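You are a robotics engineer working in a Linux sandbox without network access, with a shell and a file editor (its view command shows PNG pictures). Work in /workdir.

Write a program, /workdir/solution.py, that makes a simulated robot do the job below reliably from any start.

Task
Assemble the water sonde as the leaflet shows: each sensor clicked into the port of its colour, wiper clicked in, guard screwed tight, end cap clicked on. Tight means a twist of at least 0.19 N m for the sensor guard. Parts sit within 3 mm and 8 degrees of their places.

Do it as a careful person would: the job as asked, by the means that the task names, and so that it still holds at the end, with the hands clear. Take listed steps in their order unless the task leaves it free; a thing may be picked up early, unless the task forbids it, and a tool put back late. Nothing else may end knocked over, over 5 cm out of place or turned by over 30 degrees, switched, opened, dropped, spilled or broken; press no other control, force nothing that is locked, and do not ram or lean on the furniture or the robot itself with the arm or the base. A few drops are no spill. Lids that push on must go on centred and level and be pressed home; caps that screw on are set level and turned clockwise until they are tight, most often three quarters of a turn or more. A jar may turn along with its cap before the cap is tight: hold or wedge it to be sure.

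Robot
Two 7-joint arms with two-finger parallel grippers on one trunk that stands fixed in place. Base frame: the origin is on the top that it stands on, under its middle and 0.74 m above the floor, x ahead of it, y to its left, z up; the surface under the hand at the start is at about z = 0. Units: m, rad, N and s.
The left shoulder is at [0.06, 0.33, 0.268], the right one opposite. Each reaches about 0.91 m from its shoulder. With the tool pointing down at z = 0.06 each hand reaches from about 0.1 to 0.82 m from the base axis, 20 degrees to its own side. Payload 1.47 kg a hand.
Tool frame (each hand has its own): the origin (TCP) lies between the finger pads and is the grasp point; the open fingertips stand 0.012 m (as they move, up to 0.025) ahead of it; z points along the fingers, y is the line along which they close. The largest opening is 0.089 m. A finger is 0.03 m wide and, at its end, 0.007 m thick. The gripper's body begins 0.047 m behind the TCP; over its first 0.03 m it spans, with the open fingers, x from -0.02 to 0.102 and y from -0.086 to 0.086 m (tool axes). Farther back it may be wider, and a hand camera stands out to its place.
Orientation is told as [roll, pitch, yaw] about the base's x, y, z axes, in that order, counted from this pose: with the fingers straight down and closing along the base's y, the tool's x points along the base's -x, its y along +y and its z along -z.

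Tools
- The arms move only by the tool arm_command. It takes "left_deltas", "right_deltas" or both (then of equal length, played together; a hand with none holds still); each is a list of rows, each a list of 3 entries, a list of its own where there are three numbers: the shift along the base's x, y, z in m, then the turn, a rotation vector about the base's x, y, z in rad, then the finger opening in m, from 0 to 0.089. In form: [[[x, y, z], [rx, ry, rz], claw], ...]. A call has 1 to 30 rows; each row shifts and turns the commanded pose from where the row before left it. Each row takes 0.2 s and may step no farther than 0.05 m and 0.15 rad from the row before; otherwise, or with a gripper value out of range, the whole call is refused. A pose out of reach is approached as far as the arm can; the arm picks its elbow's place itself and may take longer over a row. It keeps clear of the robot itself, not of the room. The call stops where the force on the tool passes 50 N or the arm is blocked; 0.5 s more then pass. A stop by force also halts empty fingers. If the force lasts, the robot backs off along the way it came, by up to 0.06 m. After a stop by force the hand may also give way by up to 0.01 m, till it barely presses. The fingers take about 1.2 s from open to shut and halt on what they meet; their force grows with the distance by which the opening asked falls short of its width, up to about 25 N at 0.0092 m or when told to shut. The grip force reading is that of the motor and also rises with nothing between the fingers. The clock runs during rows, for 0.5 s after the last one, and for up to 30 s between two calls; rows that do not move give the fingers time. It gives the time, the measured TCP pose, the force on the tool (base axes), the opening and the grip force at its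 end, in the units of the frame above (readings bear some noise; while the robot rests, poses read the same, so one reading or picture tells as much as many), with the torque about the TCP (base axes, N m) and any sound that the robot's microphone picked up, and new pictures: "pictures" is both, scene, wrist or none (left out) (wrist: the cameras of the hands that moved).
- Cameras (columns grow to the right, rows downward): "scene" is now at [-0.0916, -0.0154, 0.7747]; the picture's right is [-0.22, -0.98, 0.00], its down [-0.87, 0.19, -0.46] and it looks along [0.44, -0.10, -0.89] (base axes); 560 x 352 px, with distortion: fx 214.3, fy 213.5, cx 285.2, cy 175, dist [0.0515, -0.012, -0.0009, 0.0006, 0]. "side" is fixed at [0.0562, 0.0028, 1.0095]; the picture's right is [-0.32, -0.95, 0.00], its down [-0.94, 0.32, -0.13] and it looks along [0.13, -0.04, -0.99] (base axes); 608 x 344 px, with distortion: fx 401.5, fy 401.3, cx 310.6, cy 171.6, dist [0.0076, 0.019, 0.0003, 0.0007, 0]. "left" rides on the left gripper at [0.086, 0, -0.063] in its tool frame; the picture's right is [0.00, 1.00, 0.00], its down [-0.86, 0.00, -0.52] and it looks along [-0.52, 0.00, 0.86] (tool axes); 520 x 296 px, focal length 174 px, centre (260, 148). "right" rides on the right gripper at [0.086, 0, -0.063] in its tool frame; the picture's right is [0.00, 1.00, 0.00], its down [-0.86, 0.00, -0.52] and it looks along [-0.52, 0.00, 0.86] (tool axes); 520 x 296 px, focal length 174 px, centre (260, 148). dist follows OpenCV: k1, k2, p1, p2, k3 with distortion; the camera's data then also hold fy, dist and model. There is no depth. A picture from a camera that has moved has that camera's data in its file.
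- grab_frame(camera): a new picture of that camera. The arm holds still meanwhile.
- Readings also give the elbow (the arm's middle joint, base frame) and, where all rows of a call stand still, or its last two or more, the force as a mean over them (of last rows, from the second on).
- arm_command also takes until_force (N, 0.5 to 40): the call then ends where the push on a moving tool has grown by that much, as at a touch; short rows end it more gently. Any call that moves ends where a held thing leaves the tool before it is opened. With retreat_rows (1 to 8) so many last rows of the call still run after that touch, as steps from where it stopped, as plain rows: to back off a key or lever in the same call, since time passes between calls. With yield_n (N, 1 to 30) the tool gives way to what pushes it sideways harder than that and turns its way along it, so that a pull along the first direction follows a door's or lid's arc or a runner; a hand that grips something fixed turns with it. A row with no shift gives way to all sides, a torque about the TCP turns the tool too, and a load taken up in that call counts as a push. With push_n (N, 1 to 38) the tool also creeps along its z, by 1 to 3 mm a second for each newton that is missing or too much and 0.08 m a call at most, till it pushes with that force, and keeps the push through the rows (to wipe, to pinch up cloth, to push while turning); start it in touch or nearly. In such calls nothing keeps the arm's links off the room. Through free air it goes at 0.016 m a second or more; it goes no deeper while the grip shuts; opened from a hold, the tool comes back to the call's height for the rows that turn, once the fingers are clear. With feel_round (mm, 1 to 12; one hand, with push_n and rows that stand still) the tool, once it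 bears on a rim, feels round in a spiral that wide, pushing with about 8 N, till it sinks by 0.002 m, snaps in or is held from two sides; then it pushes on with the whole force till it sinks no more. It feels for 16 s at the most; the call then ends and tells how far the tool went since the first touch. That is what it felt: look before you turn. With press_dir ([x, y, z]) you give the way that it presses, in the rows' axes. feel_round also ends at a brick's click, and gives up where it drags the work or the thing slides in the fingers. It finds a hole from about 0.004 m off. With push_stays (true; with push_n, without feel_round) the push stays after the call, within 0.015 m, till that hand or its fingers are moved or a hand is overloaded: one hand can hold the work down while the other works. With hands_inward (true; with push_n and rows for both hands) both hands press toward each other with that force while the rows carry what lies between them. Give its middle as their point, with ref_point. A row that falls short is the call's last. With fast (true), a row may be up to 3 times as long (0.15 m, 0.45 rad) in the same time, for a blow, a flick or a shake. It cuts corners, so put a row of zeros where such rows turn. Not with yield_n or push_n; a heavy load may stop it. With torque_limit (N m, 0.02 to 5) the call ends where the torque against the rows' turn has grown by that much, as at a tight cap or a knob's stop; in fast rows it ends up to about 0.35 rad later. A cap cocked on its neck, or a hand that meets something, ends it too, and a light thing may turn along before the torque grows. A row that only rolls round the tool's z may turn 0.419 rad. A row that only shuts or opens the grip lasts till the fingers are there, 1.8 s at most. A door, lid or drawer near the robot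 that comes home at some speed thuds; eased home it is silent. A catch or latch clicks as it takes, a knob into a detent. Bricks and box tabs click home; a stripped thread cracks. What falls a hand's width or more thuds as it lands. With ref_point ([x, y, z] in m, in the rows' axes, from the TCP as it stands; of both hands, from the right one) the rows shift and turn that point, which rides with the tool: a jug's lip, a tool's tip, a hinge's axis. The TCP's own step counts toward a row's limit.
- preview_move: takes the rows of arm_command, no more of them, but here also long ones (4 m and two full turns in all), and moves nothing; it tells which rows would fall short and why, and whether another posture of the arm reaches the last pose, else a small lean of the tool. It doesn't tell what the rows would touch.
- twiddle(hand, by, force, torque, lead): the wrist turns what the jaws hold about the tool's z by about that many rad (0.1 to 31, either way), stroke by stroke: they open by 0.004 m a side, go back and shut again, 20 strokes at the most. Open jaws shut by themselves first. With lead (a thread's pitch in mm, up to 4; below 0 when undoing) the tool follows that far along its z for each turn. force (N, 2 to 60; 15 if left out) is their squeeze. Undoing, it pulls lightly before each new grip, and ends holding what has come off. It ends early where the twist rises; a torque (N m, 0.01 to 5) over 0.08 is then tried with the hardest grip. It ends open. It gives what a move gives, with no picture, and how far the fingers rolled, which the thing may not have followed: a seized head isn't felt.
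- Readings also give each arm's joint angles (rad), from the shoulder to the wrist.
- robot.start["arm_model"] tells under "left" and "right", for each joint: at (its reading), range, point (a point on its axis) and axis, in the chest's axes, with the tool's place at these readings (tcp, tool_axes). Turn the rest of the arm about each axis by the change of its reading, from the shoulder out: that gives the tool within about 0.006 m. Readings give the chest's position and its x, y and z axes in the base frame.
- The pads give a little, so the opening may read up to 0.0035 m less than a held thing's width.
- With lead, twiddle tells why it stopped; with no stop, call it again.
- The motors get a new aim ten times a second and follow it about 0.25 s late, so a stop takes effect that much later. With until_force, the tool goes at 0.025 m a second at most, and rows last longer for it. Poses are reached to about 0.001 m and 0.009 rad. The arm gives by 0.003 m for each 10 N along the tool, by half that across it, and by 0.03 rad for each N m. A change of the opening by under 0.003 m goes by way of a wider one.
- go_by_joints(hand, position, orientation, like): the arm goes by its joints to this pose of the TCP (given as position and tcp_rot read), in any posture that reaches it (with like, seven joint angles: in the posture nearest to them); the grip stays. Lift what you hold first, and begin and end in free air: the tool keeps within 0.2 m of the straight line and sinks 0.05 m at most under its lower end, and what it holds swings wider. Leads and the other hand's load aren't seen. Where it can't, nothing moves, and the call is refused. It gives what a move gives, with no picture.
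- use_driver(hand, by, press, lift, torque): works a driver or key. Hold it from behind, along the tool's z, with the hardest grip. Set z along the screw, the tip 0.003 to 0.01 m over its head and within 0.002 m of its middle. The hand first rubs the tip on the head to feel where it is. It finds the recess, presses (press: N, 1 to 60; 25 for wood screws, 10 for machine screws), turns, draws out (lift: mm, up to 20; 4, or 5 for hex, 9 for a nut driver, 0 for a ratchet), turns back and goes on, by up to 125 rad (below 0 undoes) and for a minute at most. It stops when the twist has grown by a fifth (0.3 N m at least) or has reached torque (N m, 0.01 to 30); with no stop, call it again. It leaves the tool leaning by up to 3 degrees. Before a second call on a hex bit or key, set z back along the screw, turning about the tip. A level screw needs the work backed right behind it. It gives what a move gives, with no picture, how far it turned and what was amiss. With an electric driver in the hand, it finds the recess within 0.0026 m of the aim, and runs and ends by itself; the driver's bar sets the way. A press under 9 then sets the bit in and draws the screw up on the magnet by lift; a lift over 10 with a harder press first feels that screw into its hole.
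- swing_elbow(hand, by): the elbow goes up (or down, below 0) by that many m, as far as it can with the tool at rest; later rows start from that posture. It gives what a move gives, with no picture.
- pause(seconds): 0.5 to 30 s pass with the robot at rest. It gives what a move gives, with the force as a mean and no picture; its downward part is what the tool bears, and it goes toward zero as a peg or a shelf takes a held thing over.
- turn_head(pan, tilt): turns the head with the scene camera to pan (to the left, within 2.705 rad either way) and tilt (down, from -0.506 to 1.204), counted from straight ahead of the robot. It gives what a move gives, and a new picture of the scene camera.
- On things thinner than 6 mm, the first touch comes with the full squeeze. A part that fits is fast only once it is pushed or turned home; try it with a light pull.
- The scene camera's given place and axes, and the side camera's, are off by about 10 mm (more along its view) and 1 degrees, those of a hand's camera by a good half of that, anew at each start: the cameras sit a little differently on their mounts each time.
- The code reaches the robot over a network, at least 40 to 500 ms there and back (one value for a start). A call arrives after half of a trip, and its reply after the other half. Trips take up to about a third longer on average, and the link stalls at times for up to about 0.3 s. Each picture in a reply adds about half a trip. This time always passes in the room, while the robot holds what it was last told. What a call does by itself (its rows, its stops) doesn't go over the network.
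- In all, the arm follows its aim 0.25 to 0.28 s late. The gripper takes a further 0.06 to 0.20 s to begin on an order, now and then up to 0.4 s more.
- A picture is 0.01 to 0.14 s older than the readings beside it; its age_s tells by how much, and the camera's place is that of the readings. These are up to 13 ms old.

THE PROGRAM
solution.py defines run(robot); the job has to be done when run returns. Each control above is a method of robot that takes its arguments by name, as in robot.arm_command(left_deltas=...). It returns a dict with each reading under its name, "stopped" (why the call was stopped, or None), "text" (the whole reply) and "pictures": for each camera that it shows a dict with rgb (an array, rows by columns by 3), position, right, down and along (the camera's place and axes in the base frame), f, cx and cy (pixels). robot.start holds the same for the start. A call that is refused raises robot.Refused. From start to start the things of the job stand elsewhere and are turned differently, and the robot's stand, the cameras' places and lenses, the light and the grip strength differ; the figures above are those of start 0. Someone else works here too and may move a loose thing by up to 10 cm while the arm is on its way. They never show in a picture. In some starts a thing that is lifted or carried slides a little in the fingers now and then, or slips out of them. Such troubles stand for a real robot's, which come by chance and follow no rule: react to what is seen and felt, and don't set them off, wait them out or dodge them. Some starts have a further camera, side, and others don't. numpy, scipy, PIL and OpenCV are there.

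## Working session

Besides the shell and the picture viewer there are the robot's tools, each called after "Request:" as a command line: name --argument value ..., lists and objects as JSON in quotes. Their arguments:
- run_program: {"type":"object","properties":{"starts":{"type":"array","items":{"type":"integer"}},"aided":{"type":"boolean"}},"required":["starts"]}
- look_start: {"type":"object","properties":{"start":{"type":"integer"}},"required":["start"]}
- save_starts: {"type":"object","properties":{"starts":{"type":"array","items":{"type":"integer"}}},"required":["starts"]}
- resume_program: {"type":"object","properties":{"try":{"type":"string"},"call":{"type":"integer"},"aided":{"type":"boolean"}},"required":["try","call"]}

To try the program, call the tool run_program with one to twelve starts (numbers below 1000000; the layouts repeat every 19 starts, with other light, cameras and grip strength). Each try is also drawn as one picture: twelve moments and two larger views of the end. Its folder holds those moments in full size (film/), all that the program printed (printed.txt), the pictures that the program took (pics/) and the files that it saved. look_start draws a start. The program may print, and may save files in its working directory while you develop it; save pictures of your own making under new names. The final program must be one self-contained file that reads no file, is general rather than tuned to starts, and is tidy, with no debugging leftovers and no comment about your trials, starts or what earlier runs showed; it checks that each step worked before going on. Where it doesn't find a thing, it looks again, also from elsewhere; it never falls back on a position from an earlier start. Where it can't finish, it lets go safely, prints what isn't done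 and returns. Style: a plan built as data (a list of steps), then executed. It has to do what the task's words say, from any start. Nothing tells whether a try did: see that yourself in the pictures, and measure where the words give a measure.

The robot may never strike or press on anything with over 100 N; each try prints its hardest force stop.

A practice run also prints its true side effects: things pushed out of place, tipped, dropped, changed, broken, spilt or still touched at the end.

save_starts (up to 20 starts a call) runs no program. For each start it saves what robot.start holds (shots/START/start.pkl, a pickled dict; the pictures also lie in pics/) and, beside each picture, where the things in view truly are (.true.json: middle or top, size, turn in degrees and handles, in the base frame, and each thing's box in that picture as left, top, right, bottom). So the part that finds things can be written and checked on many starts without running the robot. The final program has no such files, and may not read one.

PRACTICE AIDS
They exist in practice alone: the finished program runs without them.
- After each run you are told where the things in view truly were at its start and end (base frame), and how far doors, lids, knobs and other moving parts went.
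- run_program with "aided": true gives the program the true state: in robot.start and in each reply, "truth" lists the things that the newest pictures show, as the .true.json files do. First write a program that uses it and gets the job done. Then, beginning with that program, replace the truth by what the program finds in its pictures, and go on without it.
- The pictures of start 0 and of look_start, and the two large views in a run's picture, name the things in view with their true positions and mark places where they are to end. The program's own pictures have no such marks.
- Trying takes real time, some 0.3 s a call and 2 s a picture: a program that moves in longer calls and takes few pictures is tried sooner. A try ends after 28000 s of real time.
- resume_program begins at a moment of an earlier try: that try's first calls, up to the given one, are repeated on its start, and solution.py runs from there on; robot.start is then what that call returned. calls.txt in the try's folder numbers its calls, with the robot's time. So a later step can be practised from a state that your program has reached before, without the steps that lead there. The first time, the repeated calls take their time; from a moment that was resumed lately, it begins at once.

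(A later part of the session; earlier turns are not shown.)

Request:
run_program --starts '[3]' --aided true

```text
start 3: the program ran to its end; ended at 187 s after 80 calls; force stops 0; side effects: none; picture: runs/009_start3/film.png
truly, at the start (base frame, m): oxygen sensor middle [0.302, 0.188, 0.058], turned -90.0 degrees; turbidity sensor middle [0.302, 0.112, 0.055], turned -90.0 degrees; acidity sensor middle [0.302, 0.226, 0.052], turned -90.0 degrees; salinity sensor middle [0.302, 0.074, 0.049], turned -90.0 degrees; wiper middle [0.302, 0.143, 0.068], turned -90.0 degrees; sensor guard middle [0.137, -0.183, 0.029], turned 85.0 degrees; end cap middle [0.397, -0.228, 0.024], turned 113.0 degrees; sonde body middle [0.302, -0.045, 0.059], turned -90.0 degrees; sonde kit board middle [0.357, -0.045, 0.013], turned -90.0 degrees; sonde leaflet middle [0.628, -0.042, 0.133], turned -92.0 degrees
truly, at the end (base frame, m): oxygen sensor middle [0.302, 0.188, 0.058], turned -90.0 degrees; turbidity sensor middle [0.302, 0.112, 0.055], turned -90.0 degrees; acidity sensor middle [0.302, 0.226, 0.052], turned -90.0 degrees; salinity sensor middle [0.302, 0.074, 0.049], turned -90.0 degrees; wiper middle [0.302, 0.143, 0.068], turned -90.0 degrees; sensor guard middle [0.137, -0.183, 0.029], turned 85.0 degrees; end cap middle [0.397, -0.228, 0.024], turned 113.0 degrees; sonde body middle [0.302, -0.045, 0.059], turned -90.0 degrees; sonde kit board middle [0.357, -0.045, 0.013], turned -90.0 degrees; sonde leaflet middle [0.628, -0.042, 0.133], turned -92.0 degrees
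off [-0.00402699 -0.00010907  0.0005    ]
['right hand out of reach, approached as far as the arm can:row 13 (row 13: the arm would meet the other arm; short by 0.02 m and 0.07 rad)']
off [ 0.10249894 -0.18868445 -0.01190662]
True
True
```

```bash
cd /workdir; cat > dev/ms.py <<'EOF'
import sys,pickle,numpy as np,re
from PIL import Image, ImageDraw
# usage: ms.py out cols scale regex shots.pkl...
out,cols,scale,rx=sys.argv[1],int(sys.argv[2]),float(sys.argv[3]),sys.argv[4]
ims=[]
for f in sys.argv[5:]:
    S=pickle.load(open(f,'rb'))[0]
    for n,p in S.items():
        if not re.search(rx,n): continue
        im=Image.fromarray(p['rgb'])
        if p['cam']!='scene': im=im.rotate(180)
        im=im.resize((int(520*scale),int(296*scale)),Image.LANCZOS)
        ImageDraw.Draw(im).text((4,4),f.split('/')[-2]+' '+n,fill=(255,0,0)); ims.append(im)
w=max(i.width for i in ims);h=max(i.height for i in ims)
W=Image.new('RGB',(w*cols,h*((len(ims)+cols-1)//cols)))
for j,im in enumerate(ims): W.paste(im,(w*(j%cols),h*(j//cols)))
W.save(out)
EOF
python3 dev/ms.py view/a.png 4 0.9 'room|grip|trunk|survey|scene|guard|cap' runs/009_start3/shots.pkl; python3 -c "
import pickle,numpy as np
np.set_printoptions(precision=2,suppress=True,linewidth=200)
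S,log=pickle.load(open('runs/009_start3/shots.pkl','rb'))
print(list(S))
for l in log[::2]: print(l[0][0],l[1],l[2]*1e3,(l[3]*1e3).round(),np.array(l[4]),np.array(l[5]))
"
```

```text
['scene', 'survey_left', 'survey_right', 'cal_left0', 'cal_left1', 'cal_left2', 'cal_left3', 'cal_left4', 'cal_left5', 'cal_left6', 'rack0', 'rack1', 'rack2', 'rack3', 'cal_right0', 'cal_right1', 'cal_right2', 'cal_right3', 'cal_right4', 'cal_right5', 'cal_right6', 'guard0', 'guard1', 'guard2', 'cap0', 'cap1', 'cap2', 'capnear0', 'capnear1', 'capnear2', 'room0', 'room1', 'room2', 'grip0', 'grip1', 'trunk']
l [0.36 0.2  0.3 ] [-1.3  0.   2.2] [-2.  0. -2.] [-0.03 -0.56  0.34  2.31  0.19  1.37  0.22] [-0.06  0.31  0.54]
r [ 0.36 -0.2   0.3 ] [-0.8 -1.5 -0.5] [ 2. -2. -0.] [-0.04 -0.57  0.35  2.32  0.19  1.36  0.21] [-0.05 -0.31  0.54]
l [ 0.29 -0.03  0.23] [ 0.64 -0.01 -1.  ] [ 1.  3. -1.] [ 0.34 -0.17  0.62  2.19  0.11  1.09 -0.09] [0.04 0.3  0.56]
l [ 0.24 -0.    0.15] [0.03 0.38 0.59] [ 1. -4. -2.] [ 0.43 -0.46  0.78  2.69  0.05  0.57 -0.65] [-0.04  0.34  0.55]
l [ 0.3  -0.05  0.17] [ 0.15 -0.54 -0.93] [ 2.  1. -3.] [ 0.17 -0.25  0.83  2.5   0.35  0.54 -0.26] [0.01 0.3  0.56]
l [ 0.25 -0.08  0.16] [-0.26 -0.11  1.2 ] [ 1. -2. -2.] [-0.13  0.07  1.27  2.21 -0.08  0.92  1.79] [0.1  0.29 0.56]
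l [0.3  0.15 0.16] [0.2 0.7 0.7] [ 1. -2. -5.] [ 0.28 -0.54  0.35  2.71  0.21  0.95 -0.44] [-0.05  0.34  0.54]
l [0.3  0.11 0.15] [0.6 1.  0.6] [ 0. -2.  3.] [ 0.43 -0.41  0.3   2.66  0.15  0.88 -0.96] [-0.01  0.35  0.56]
r [ 0.29 -0.06  0.23] [ 0.65  0.24 -0.2 ] [ 2. -1.  1.] [ 0.3  -0.45  0.5   2.42  0.23  1.13 -0.2 ] [-0.03 -0.33  0.55]
r [ 0.28 -0.12  0.15] [-0.05 -0.51 -0.71] [3. 0. 1.] [ 0.31 -0.65  0.31  2.87  0.69  0.84  0.06] [-0.08 -0.36  0.53]
r [ 0.3  -0.04  0.17] [-0.59 -0.45 -0.53] [-4.  0. -3.] [ 0.47 -0.47  0.43  2.73  0.34  0.57 -0.24] [-0.03 -0.35  0.55]
r [ 0.35 -0.08  0.16] [-0.93 -0.59  0.  ] [-3.  3. -6.] [ 0.61 -0.21  0.1   2.47  0.03  0.89 -1.77] [ 0.05 -0.33  0.57]
r [ 0.15 -0.17  0.13] [ 0.    0.09 -0.29] [-4.  2. -2.] [ 0.58 -0.71  0.52  2.85  0.3   1.26 -0.29] [-0.09 -0.39  0.52]
r [ 0.39 -0.22  0.15] [-1.18 -1.1  -0.7 ] [ 4. -3.  1.] [-0.15 -0.36  0.46  2.6   0.21  0.88  0.76] [ 0.01 -0.3   0.56]
r [ 0.39 -0.24  0.15] [-2.11  1.2  -1.1 ] [-1.  3.  0.] [ 0.15 -0.32  0.13  2.6   0.05  0.87 -0.96] [ 0.01 -0.33  0.56]
r [ 0.39 -0.23  0.08] [-4.03 -0.11  0.5 ] [3. 1. 3.] [ 0.   -0.18  0.3   2.7   0.1   0.62 -0.07] [ 0.06 -0.31  0.57]
r [ 0.36 -0.4   0.3 ] [ 2.  -1.6 -0.1] [-2. -2. -6.] [-0.27 -0.58  0.03  2.36  0.01  1.36 -0.24] [-0.05 -0.3   0.54]
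r [0.28 0.02 0.33] [ 102.5  -188.68  -11.91] [  7. 657. 177.] [-0.21 -0.33  0.8   2.05 -0.19  1.53  1.  ] [ 0.01 -0.28  0.56]
r [ 0.36 -0.4   0.3 ] [-1.   1.9 -2. ] [-5.  2. -2.] [-0.26 -0.59  0.03  2.37  0.01  1.36 -0.23] [-0.06 -0.3   0.54]
r [ 0.25 -0.2   0.2 ] [-1.9  1.   0.2] [-1.  8. -3.] [-0.01 -1.22  0.76  2.82  0.45  1.31  1.05] [-0.2  -0.29  0.4 ]
```

View /workdir/view/a.png

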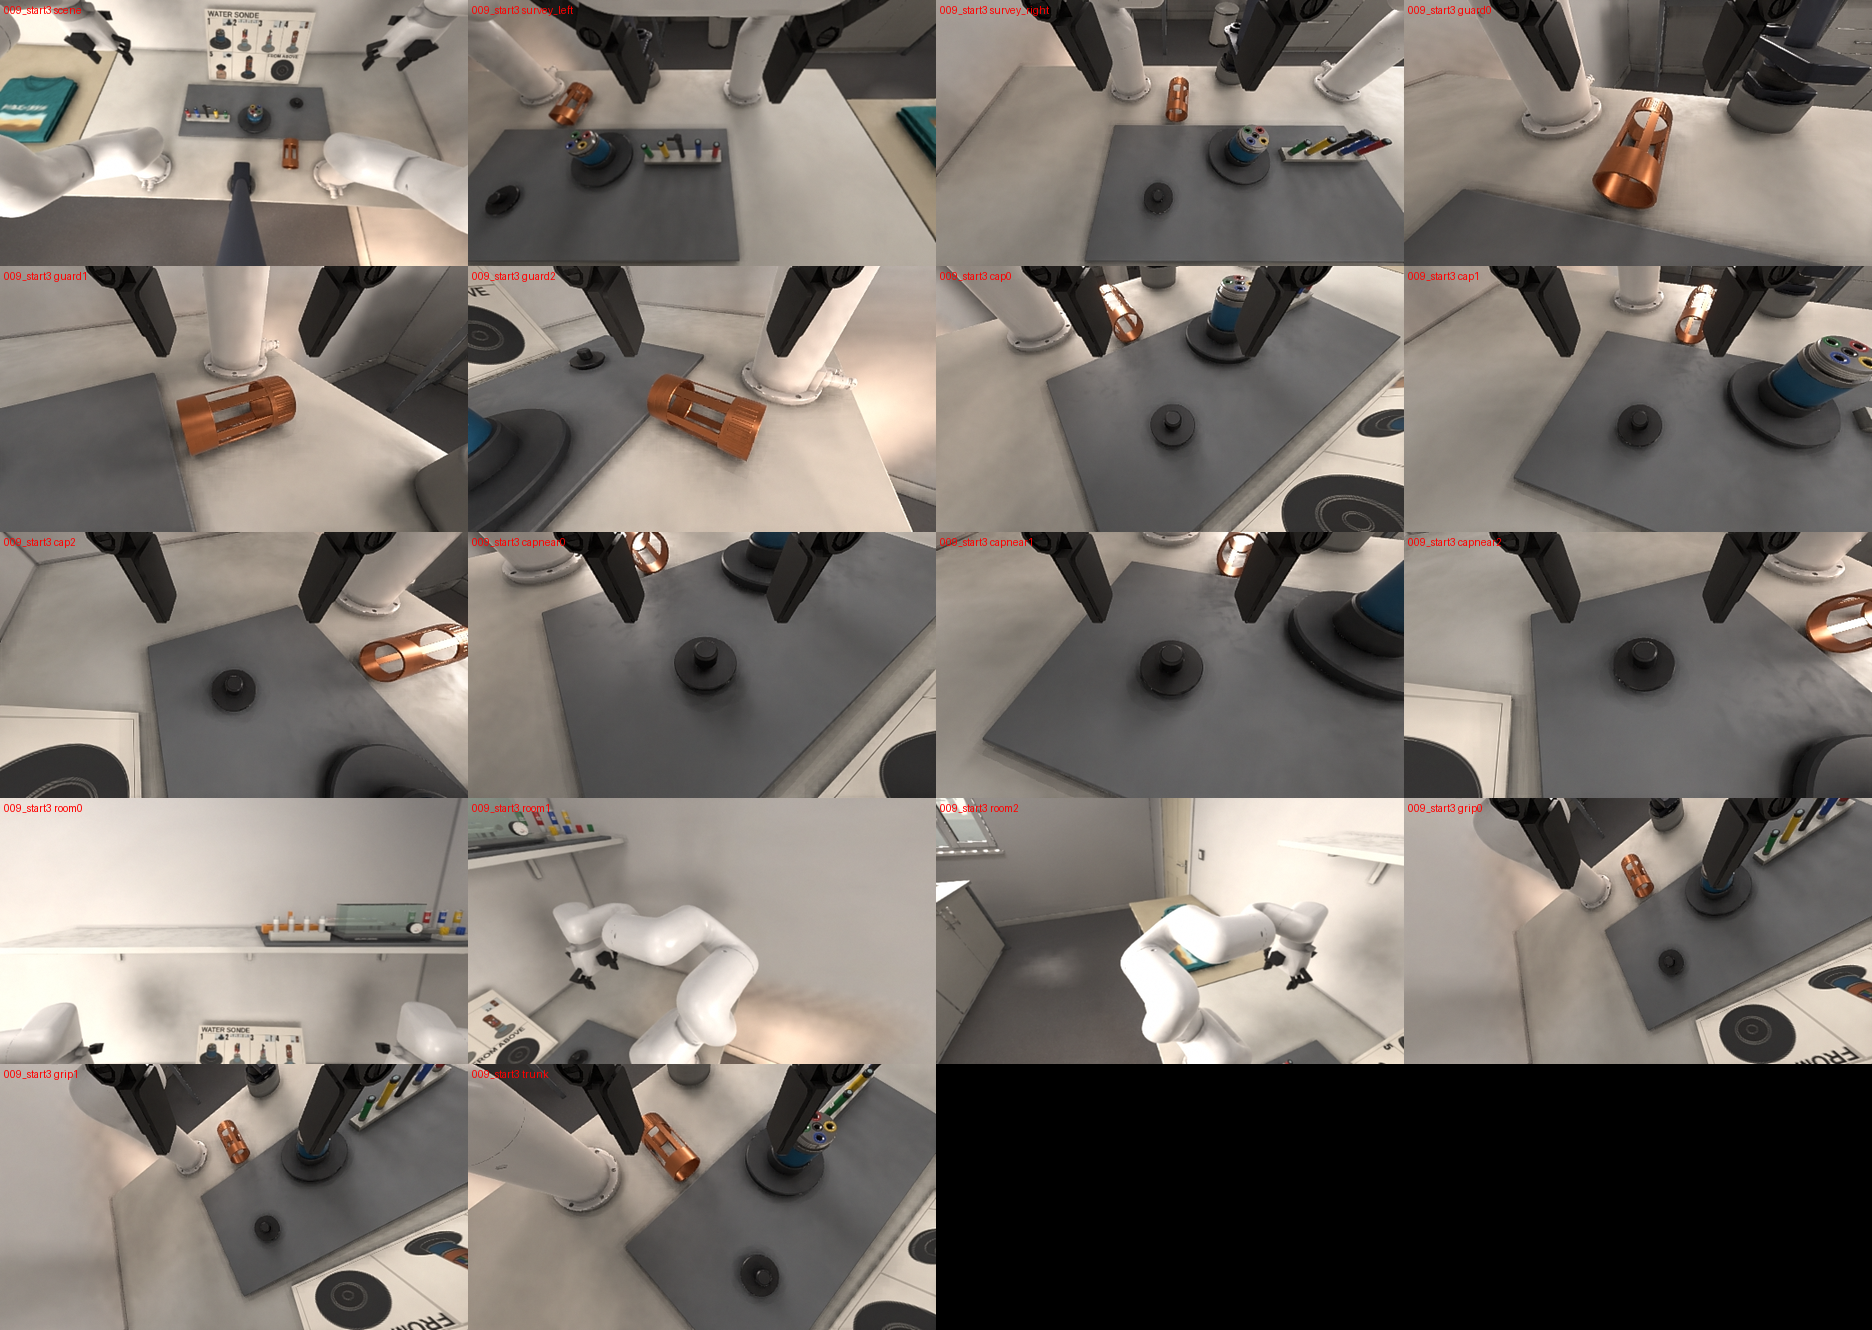

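```bash
cd /workdir
(cat src/a_geometry.py dev/collect.py; echo EXTRA=False) > solution.py
```

```text
(no output)
```

Request:
run_program --starts '[0,4,8,9,10,11,26,33]' --aided true

```text
start 0: the program ran to its end; ended at 120 s after 61 calls; force stops 0; side effects: none; picture: runs/010_start0/film.png
truly, at the start (base frame, m): oxygen sensor middle [0.252, 0.138, 0.058], turned -90.0 degrees; turbidity sensor middle [0.252, 0.062, 0.055], turned -90.0 degrees; acidity sensor middle [0.252, 0.176, 0.052], turned -90.0 degrees; salinity sensor middle [0.252, 0.024, 0.049], turned -90.0 degrees; wiper middle [0.252, 0.093, 0.068], turned -90.0 degrees; sensor guard middle [0.27, -0.255, 0.069], turned 87.0 degrees; end cap middle [0.188, -0.384, 0.024], turned -56.0 degrees; sonde leaflet middle [0.582, -0.09, 0.133], turned -89.0 degrees; sonde body middle [0.252, -0.095, 0.059], turned -90.0 degrees; sonde kit board middle [0.307, -0.095, 0.013], turned -90.0 degrees
truly, at the end (base frame, m): oxygen sensor middle [0.252, 0.138, 0.058], turned -90.0 degrees; turbidity sensor middle [0.252, 0.062, 0.055], turned -90.0 degrees; acidity sensor middle [0.252, 0.176, 0.052], turned -90.0 degrees; salinity sensor middle [0.252, 0.024, 0.049], turned -90.0 degrees; wiper middle [0.252, 0.093, 0.068], turned -90.0 degrees; sensor guard middle [0.27, -0.255, 0.069], turned 87.0 degrees; end cap middle [0.226, -0.336, 0.024], turned -60.0 degrees; sonde body middle [0.252, -0.095, 0.059], turned -90.0 degrees; sonde kit board middle [0.307, -0.095, 0.013], turned -90.0 degrees; sonde leaflet middle [0.582, -0.09, 0.133], turned -89.0 degrees

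start 4: the program ran to its end; ended at 139 s after 66 calls; force stops 0; side effects: none; picture: runs/010_start4/film.png
truly, at the start (base frame, m): oxygen sensor middle [0.252, 0.288, 0.058], turned -90.0 degrees; turbidity sensor middle [0.252, 0.212, 0.055], turned -90.0 degrees; acidity sensor middle [0.252, 0.326, 0.052], turned -90.0 degrees; salinity sensor middle [0.252, 0.174, 0.049], turned -90.0 degrees; wiper middle [0.252, 0.243, 0.068], turned -90.0 degrees; sensor guard middle [0.186, 0.171, 0.069], turned -2.0 degrees; end cap middle [0.242, -0.268, 0.021], turned -111.0 degrees; sonde leaflet middle [0.576, 0.036, 0.133], turned -91.0 degrees; sonde body middle [0.252, 0.055, 0.059], turned -90.0 degrees; sonde kit board middle [0.307, 0.055, 0.013], turned -90.0 degrees
truly, at the end (base frame, m): oxygen sensor middle [0.252, 0.288, 0.058], turned -90.0 degrees; turbidity sensor middle [0.252, 0.212, 0.055], turned -90.0 degrees; acidity sensor middle [0.252, 0.326, 0.052], turned -90.0 degrees; salinity sensor middle [0.252, 0.174, 0.049], turned -90.0 degrees; wiper middle [0.252, 0.243, 0.068], turned -90.0 degrees; sensor guard middle [0.186, 0.171, 0.069], turned -2.0 degrees; end cap middle [0.242, -0.268, 0.021], turned -111.0 degrees; sonde body middle [0.252, 0.055, 0.059], turned -90.0 degrees; sonde kit board middle [0.307, 0.055, 0.013], turned -90.0 degrees
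off [ 0.00044749 -0.0041007   0.00032461]

start 8: the program ran to its end; ended at 126 s after 66 calls; force stops 0; side effects: none; picture: runs/010_start8/film.png
truly, at the start (base frame, m): oxygen sensor middle [0.302, 0.288, 0.058], turned -90.0 degrees; turbidity sensor middle [0.302, 0.212, 0.055], turned -90.0 degrees; acidity sensor middle [0.302, 0.326, 0.052], turned -90.0 degrees; salinity sensor middle [0.302, 0.174, 0.049], turned -90.0 degrees; wiper middle [0.302, 0.243, 0.068], turned -90.0 degrees; sensor guard middle [0.219, 0.212, 0.069], turned 139.0 degrees; end cap middle [0.398, -0.121, 0.024], turned 166.0 degrees; sonde body middle [0.302, 0.055, 0.059], turned -90.0 degrees; sonde kit board middle [0.357, 0.055, 0.013], turned -90.0 degrees; sonde leaflet middle [0.627, 0.055, 0.133], turned -90.0 degrees
truly, at the end (base frame, m): oxygen sensor middle [0.302, 0.288, 0.058], turned -90.0 degrees; turbidity sensor middle [0.302, 0.212, 0.055], turned -90.0 degrees; acidity sensor middle [0.302, 0.326, 0.052], turned -90.0 degrees; salinity sensor middle [0.302, 0.174, 0.049], turned -90.0 degrees; wiper middle [0.302, 0.243, 0.068], turned -90.0 degrees; sensor guard middle [0.219, 0.212, 0.069], turned 139.0 degrees; end cap middle [0.449, -0.077, 0.024], turned 166.0 degrees; sonde body middle [0.302, 0.055, 0.059], turned -90.0 degrees; sonde kit board middle [0.357, 0.055, 0.013], turned -90.0 degrees
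off [ 0.0028 -0.0008 -0.0049]
off [-0.00318366 -0.00081094  0.0037    ]
off [ 0.00322864  0.00228284 -0.0035    ]
off [ 0.0014 -0.0039  0.0015]
off [-0.0024  0.0027 -0.0019]
off [-0.00385512  0.00353182  0.0021    ]
off [ 0.0002065  -0.00464268  0.0036    ]

start 9: the program ran to its end; ended at 138 s after 65 calls; force stops 0; side effects: none; picture: runs/010_start9/film.png
truly, at the start (base frame, m): oxygen sensor middle [0.302, 0.288, 0.058], turned -90.0 degrees; turbidity sensor middle [0.302, 0.212, 0.055], turned -90.0 degrees; acidity sensor middle [0.302, 0.326, 0.052], turned -90.0 degrees; salinity sensor middle [0.302, 0.174, 0.049], turned -90.0 degrees; wiper middle [0.302, 0.243, 0.068], turned -90.0 degrees; sensor guard middle [0.333, -0.097, 0.069], turned 126.0 degrees; end cap middle [0.204, -0.193, 0.022], turned 55.0 degrees; sonde leaflet middle [0.626, 0.026, 0.133], turned -91.0 degrees; sonde body middle [0.302, 0.055, 0.059], turned -90.0 degrees; sonde kit board middle [0.357, 0.055, 0.013], turned -90.0 degrees
truly, at the end (base frame, m): oxygen sensor middle [0.302, 0.288, 0.058], turned -90.0 degrees; turbidity sensor middle [0.302, 0.212, 0.055], turned -90.0 degrees; acidity sensor middle [0.302, 0.326, 0.052], turned -90.0 degrees; salinity sensor middle [0.302, 0.174, 0.049], turned -90.0 degrees; wiper middle [0.302, 0.243, 0.068], turned -90.0 degrees; sensor guard middle [0.333, -0.097, 0.069], turned 126.0 degrees; end cap middle [0.204, -0.193, 0.022], turned 55.0 degrees; sonde body middle [0.302, 0.055, 0.059], turned -90.0 degrees; sonde kit board middle [0.357, 0.055, 0.013], turned -90.0 degrees

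start 10: the program ran to its end; ended at 135 s after 66 calls; force stops 0; side effects: none; picture: runs/010_start10/film.png
truly, at the start (base frame, m): oxygen sensor middle [0.302, 0.138, 0.058], turned -90.0 degrees; turbidity sensor middle [0.302, 0.062, 0.055], turned -90.0 degrees; acidity sensor middle [0.302, 0.176, 0.052], turned -90.0 degrees; salinity sensor middle [0.302, 0.024, 0.049], turned -90.0 degrees; wiper middle [0.302, 0.093, 0.068], turned -90.0 degrees; sensor guard middle [0.281, -0.496, 0.029], turned 177.0 degrees; end cap middle [0.339, -0.323, 0.024], turned -172.0 degrees; sonde body middle [0.302, -0.095, 0.059], turned -90.0 degrees; sonde kit board middle [0.357, -0.095, 0.013], turned -90.0 degrees; collection tube middle [0.484, -0.15, 0.755], turned -90.0 degrees; collection tube middle [0.484, -0.19, 0.755], turned -90.0 degrees; collection tube middle [0.484, -0.23, 0.755], turned -90.0 degrees; collection tube middle [0.484, -0.27, 0.755], turned -90.0 degrees; sonde leaflet middle [0.627, -0.095, 0.133], turned -90.0 degrees
truly, at the end (base frame, m): oxygen sensor middle [0.302, 0.138, 0.058], turned -90.0 degrees; turbidity sensor middle [0.302, 0.062, 0.055], turned -90.0 degrees; acidity sensor middle [0.302, 0.176, 0.052], turned -90.0 degrees; salinity sensor middle [0.302, 0.024, 0.049], turned -90.0 degrees; wiper middle [0.302, 0.093, 0.068], turned -90.0 degrees; sensor guard middle [0.281, -0.496, 0.029], turned 177.0 degrees; end cap middle [0.339, -0.323, 0.024], turned -172.0 degrees; sonde body middle [0.302, -0.095, 0.059], turned -90.0 degrees; sonde kit board middle [0.357, -0.095, 0.013], turned -90.0 degrees

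start 11: the program ran to its end; ended at 144 s after 67 calls; force stops 0; side effects: none; picture: runs/010_start11/film.png
truly, at the start (base frame, m): oxygen sensor middle [0.252, 0.138, 0.058], turned -90.0 degrees; turbidity sensor middle [0.252, 0.062, 0.055], turned -90.0 degrees; acidity sensor middle [0.252, 0.176, 0.052], turned -90.0 degrees; salinity sensor middle [0.252, 0.024, 0.049], turned -90.0 degrees; wiper middle [0.252, 0.093, 0.068], turned -90.0 degrees; sensor guard middle [0.322, -0.291, 0.069], turned -180.0 degrees; end cap middle [0.205, -0.416, 0.021], turned 152.0 degrees; sonde body middle [0.252, -0.095, 0.059], turned -90.0 degrees; sonde leaflet middle [0.577, -0.095, 0.133], turned -90.0 degrees; sonde kit board middle [0.307, -0.095, 0.013], turned -90.0 degrees; collection tube middle [0.434, -0.19, 0.755], turned -90.0 degrees; collection tube middle [0.434, -0.15, 0.755], turned -90.0 degrees; collection tube middle [0.434, -0.23, 0.755], turned -90.0 degrees; collection tube middle [0.434, -0.27, 0.755], turned -90.0 degrees
truly, at the end (base frame, m): oxygen sensor middle [0.252, 0.138, 0.058], turned -90.0 degrees; turbidity sensor middle [0.252, 0.062, 0.055], turned -90.0 degrees; acidity sensor middle [0.252, 0.176, 0.052], turned -90.0 degrees; salinity sensor middle [0.252, 0.024, 0.049], turned -90.0 degrees; wiper middle [0.252, 0.093, 0.068], turned -90.0 degrees; sensor guard middle [0.322, -0.291, 0.069], turned -180.0 degrees; end cap middle [0.205, -0.416, 0.021], turned 152.0 degrees; sonde body middle [0.252, -0.095, 0.059], turned -90.0 degrees; sonde leaflet middle [0.577, -0.095, 0.133], turned -90.0 degrees; sonde kit board middle [0.307, -0.095, 0.013], turned -90.0 degrees

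start 26: the program ran to its end; ended at 134 s after 66 calls; force stops 0; side effects: none; picture: runs/010_start26/film.png
truly, at the start (base frame, m): oxygen sensor middle [0.252, 0.238, 0.058], turned -90.0 degrees; turbidity sensor middle [0.252, 0.162, 0.055], turned -90.0 degrees; acidity sensor middle [0.252, 0.276, 0.052], turned -90.0 degrees; salinity sensor middle [0.252, 0.124, 0.049], turned -90.0 degrees; wiper middle [0.252, 0.193, 0.068], turned -90.0 degrees; sensor guard middle [0.339, -0.275, 0.069], turned -78.0 degrees; end cap middle [0.169, -0.233, 0.024], turned -41.0 degrees; sonde leaflet middle [0.577, 0.005, 0.133], turned -90.0 degrees; sonde kit board middle [0.307, 0.005, 0.013], turned -90.0 degrees; sonde body middle [0.252, 0.005, 0.059], turned -90.0 degrees
truly, at the end (base frame, m): oxygen sensor middle [0.252, 0.238, 0.058], turned -90.0 degrees; turbidity sensor middle [0.252, 0.162, 0.055], turned -90.0 degrees; acidity sensor middle [0.252, 0.276, 0.052], turned -90.0 degrees; salinity sensor middle [0.252, 0.124, 0.049], turned -90.0 degrees; wiper middle [0.252, 0.193, 0.068], turned -90.0 degrees; sensor guard middle [0.339, -0.275, 0.069], turned -78.0 degrees; end cap middle [0.169, -0.233, 0.024], turned -41.0 degrees

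start 33: the program ran to its end; ended at 131 s after 66 calls; force stops 0; side effects: none; picture: runs/010_start33/film.png
truly, at the start (base frame, m): oxygen sensor middle [0.302, 0.188, 0.058], turned -90.0 degrees; turbidity sensor middle [0.302, 0.112, 0.055], turned -90.0 degrees; acidity sensor middle [0.302, 0.226, 0.052], turned -90.0 degrees; salinity sensor middle [0.302, 0.074, 0.049], turned -90.0 degrees; wiper middle [0.302, 0.143, 0.068], turned -90.0 degrees; sensor guard middle [0.368, -0.315, 0.069], turned 100.0 degrees; end cap middle [0.201, -0.236, 0.021], turned -169.0 degrees; sonde body middle [0.302, -0.045, 0.059], turned -90.0 degrees; sonde kit board middle [0.357, -0.045, 0.013], turned -90.0 degrees; sonde leaflet middle [0.633, -0.032, 0.133], turned -90.0 degrees
truly, at the end (base frame, m): oxygen sensor middle [0.302, 0.188, 0.058], turned -90.0 degrees; turbidity sensor middle [0.302, 0.112, 0.055], turned -90.0 degrees; acidity sensor middle [0.302, 0.226, 0.052], turned -90.0 degrees; salinity sensor middle [0.302, 0.074, 0.049], turned -90.0 degrees; wiper middle [0.302, 0.143, 0.068], turned -90.0 degrees; sensor guard middle [0.368, -0.315, 0.069], turned 100.0 degrees; end cap middle [0.201, -0.236, 0.021], turned -169.0 degrees; sonde body middle [0.302, -0.045, 0.059], turned -90.0 degrees
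```

```bash
cd /workdir; python3 -c "
import pickle,numpy as np,glob
np.set_printoptions(precision=1,suppress=True,linewidth=200)
for f in sorted(glob.glob('runs/010_*/shots.pkl')):
    S,log=pickle.load(open(f,'rb'))
    for h in ('left','right'):
        E=np.array([l[2]*1e3 for l in log if l[0]==h]); W=np.array([l[3]*1e3 for l in log if l[0]==h])
        print(f[9:16],h[0],'rms',np.sqrt((E**2).mean(0)),'diff rms',np.sqrt((np.diff(E,axis=0)**2).mean(0)),'rot',np.sqrt((W**2).mean(0)),'first',E[0],'min elbow y',min(abs(l[5][1]) for l in log if l[0]==h))
"; python3 dev/ms.py view/a.png 4 0.9 'capnear1|rack0|cal_left3' runs/010_*/shots.pkl
```

```text
start0/ l rms [0.7 0.7 0.8] diff rms [0.9 0.8 1.1] rot [2.  2.  2.1] first [-2.  -0.2  1.4] min elbow y 0.2432
start0/ r rms [0.6 0.7 0.8] diff rms [0.8 0.8 0.7] rot [2.6 2.1 2.5] first [0.3 0.  0.5] min elbow y 0.2138
start10 l rms [0.6 1.  1. ] diff rms [0.8 1.2 0.8] rot [2.  2.  2.9] first [0.5 0.6 1.5] min elbow y 0.2368
start10 r rms [0.8 1.3 0.9] diff rms [1.1 1.6 1. ] rot [2.7 2.3 2. ] first [ 0.3 -0.2 -0.5] min elbow y 0.2616
start11 l rms [0.8 1.2 0.9] diff rms [1.  1.2 1.2] rot [2.6 2.1 2. ] first [ 0.   2.3 -0.7] min elbow y 0.2426
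start11 r rms [1.5 0.8 1.3] diff rms [1.3 1.1 1.6] rot [2.2 2.4 2.3] first [-2.3  1.2 -0.4] min elbow y 0.1609
start26 l rms [0.6 0.6 0.8] diff rms [0.9 0.8 1.1] rot [2.2 2.1 2.4] first [ 0.1 -0.8  1.5] min elbow y 0.272
start26 r rms [0.5 0.5 0.5] diff rms [0.7 0.6 0.4] rot [2.3 1.4 2.5] first [-0.4  0.8 -0.7] min elbow y 0.2814
start33 l rms [0.4 0.6 0.4] diff rms [0.5 0.8 0.5] rot [2.1 2.  2.2] first [-1.  -0.7  0.3] min elbow y 0.2649
start33 r rms [0.7 0.6 0.6] diff rms [0.9 0.6 0.8] rot [1.9 2.4 2.6] first [-1.5  0.   0.3] min elbow y 0.286
start4/ l rms [1.  1.4 1. ] diff rms [1.5 1.6 1.3] rot [2.  2.  3.3] first [ 0.7 -2.8 -0.7] min elbow y 0.2671
start4/ r rms [1.1 1.7 0.8] diff rms [1.4 2.5 1.1] rot [2.  2.1 2.6] first [-2.9  1.4  1.2] min elbow y 0.2606
start8/ l rms [1.6 1.8 1.7] diff rms [2.6 2.4 2.6] rot [3.1 2.6 2.4] first [-2.7 -1.1 -1.7] min elbow y 0.2592
start8/ r rms [1.6 2.4 2.3] diff rms [2.5 2.8 3. ] rot [2.4 2.5 5.3] first [-1.1  0.8 -1.3] min elbow y 0.2496
start9/ l rms [0.7 0.7 0.9] diff rms [1.1 0.8 0.7] rot [2.1 2.5 2.5] first [ 0.  -1.9 -1.7] min elbow y 0.2599
start9/ r rms [0.8 0.8 0.9] diff rms [1.  1.2 1.2] rot [2.4 2.1 2.7] first [ 1.3 -1.   0.4] min elbow y 0.247
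```

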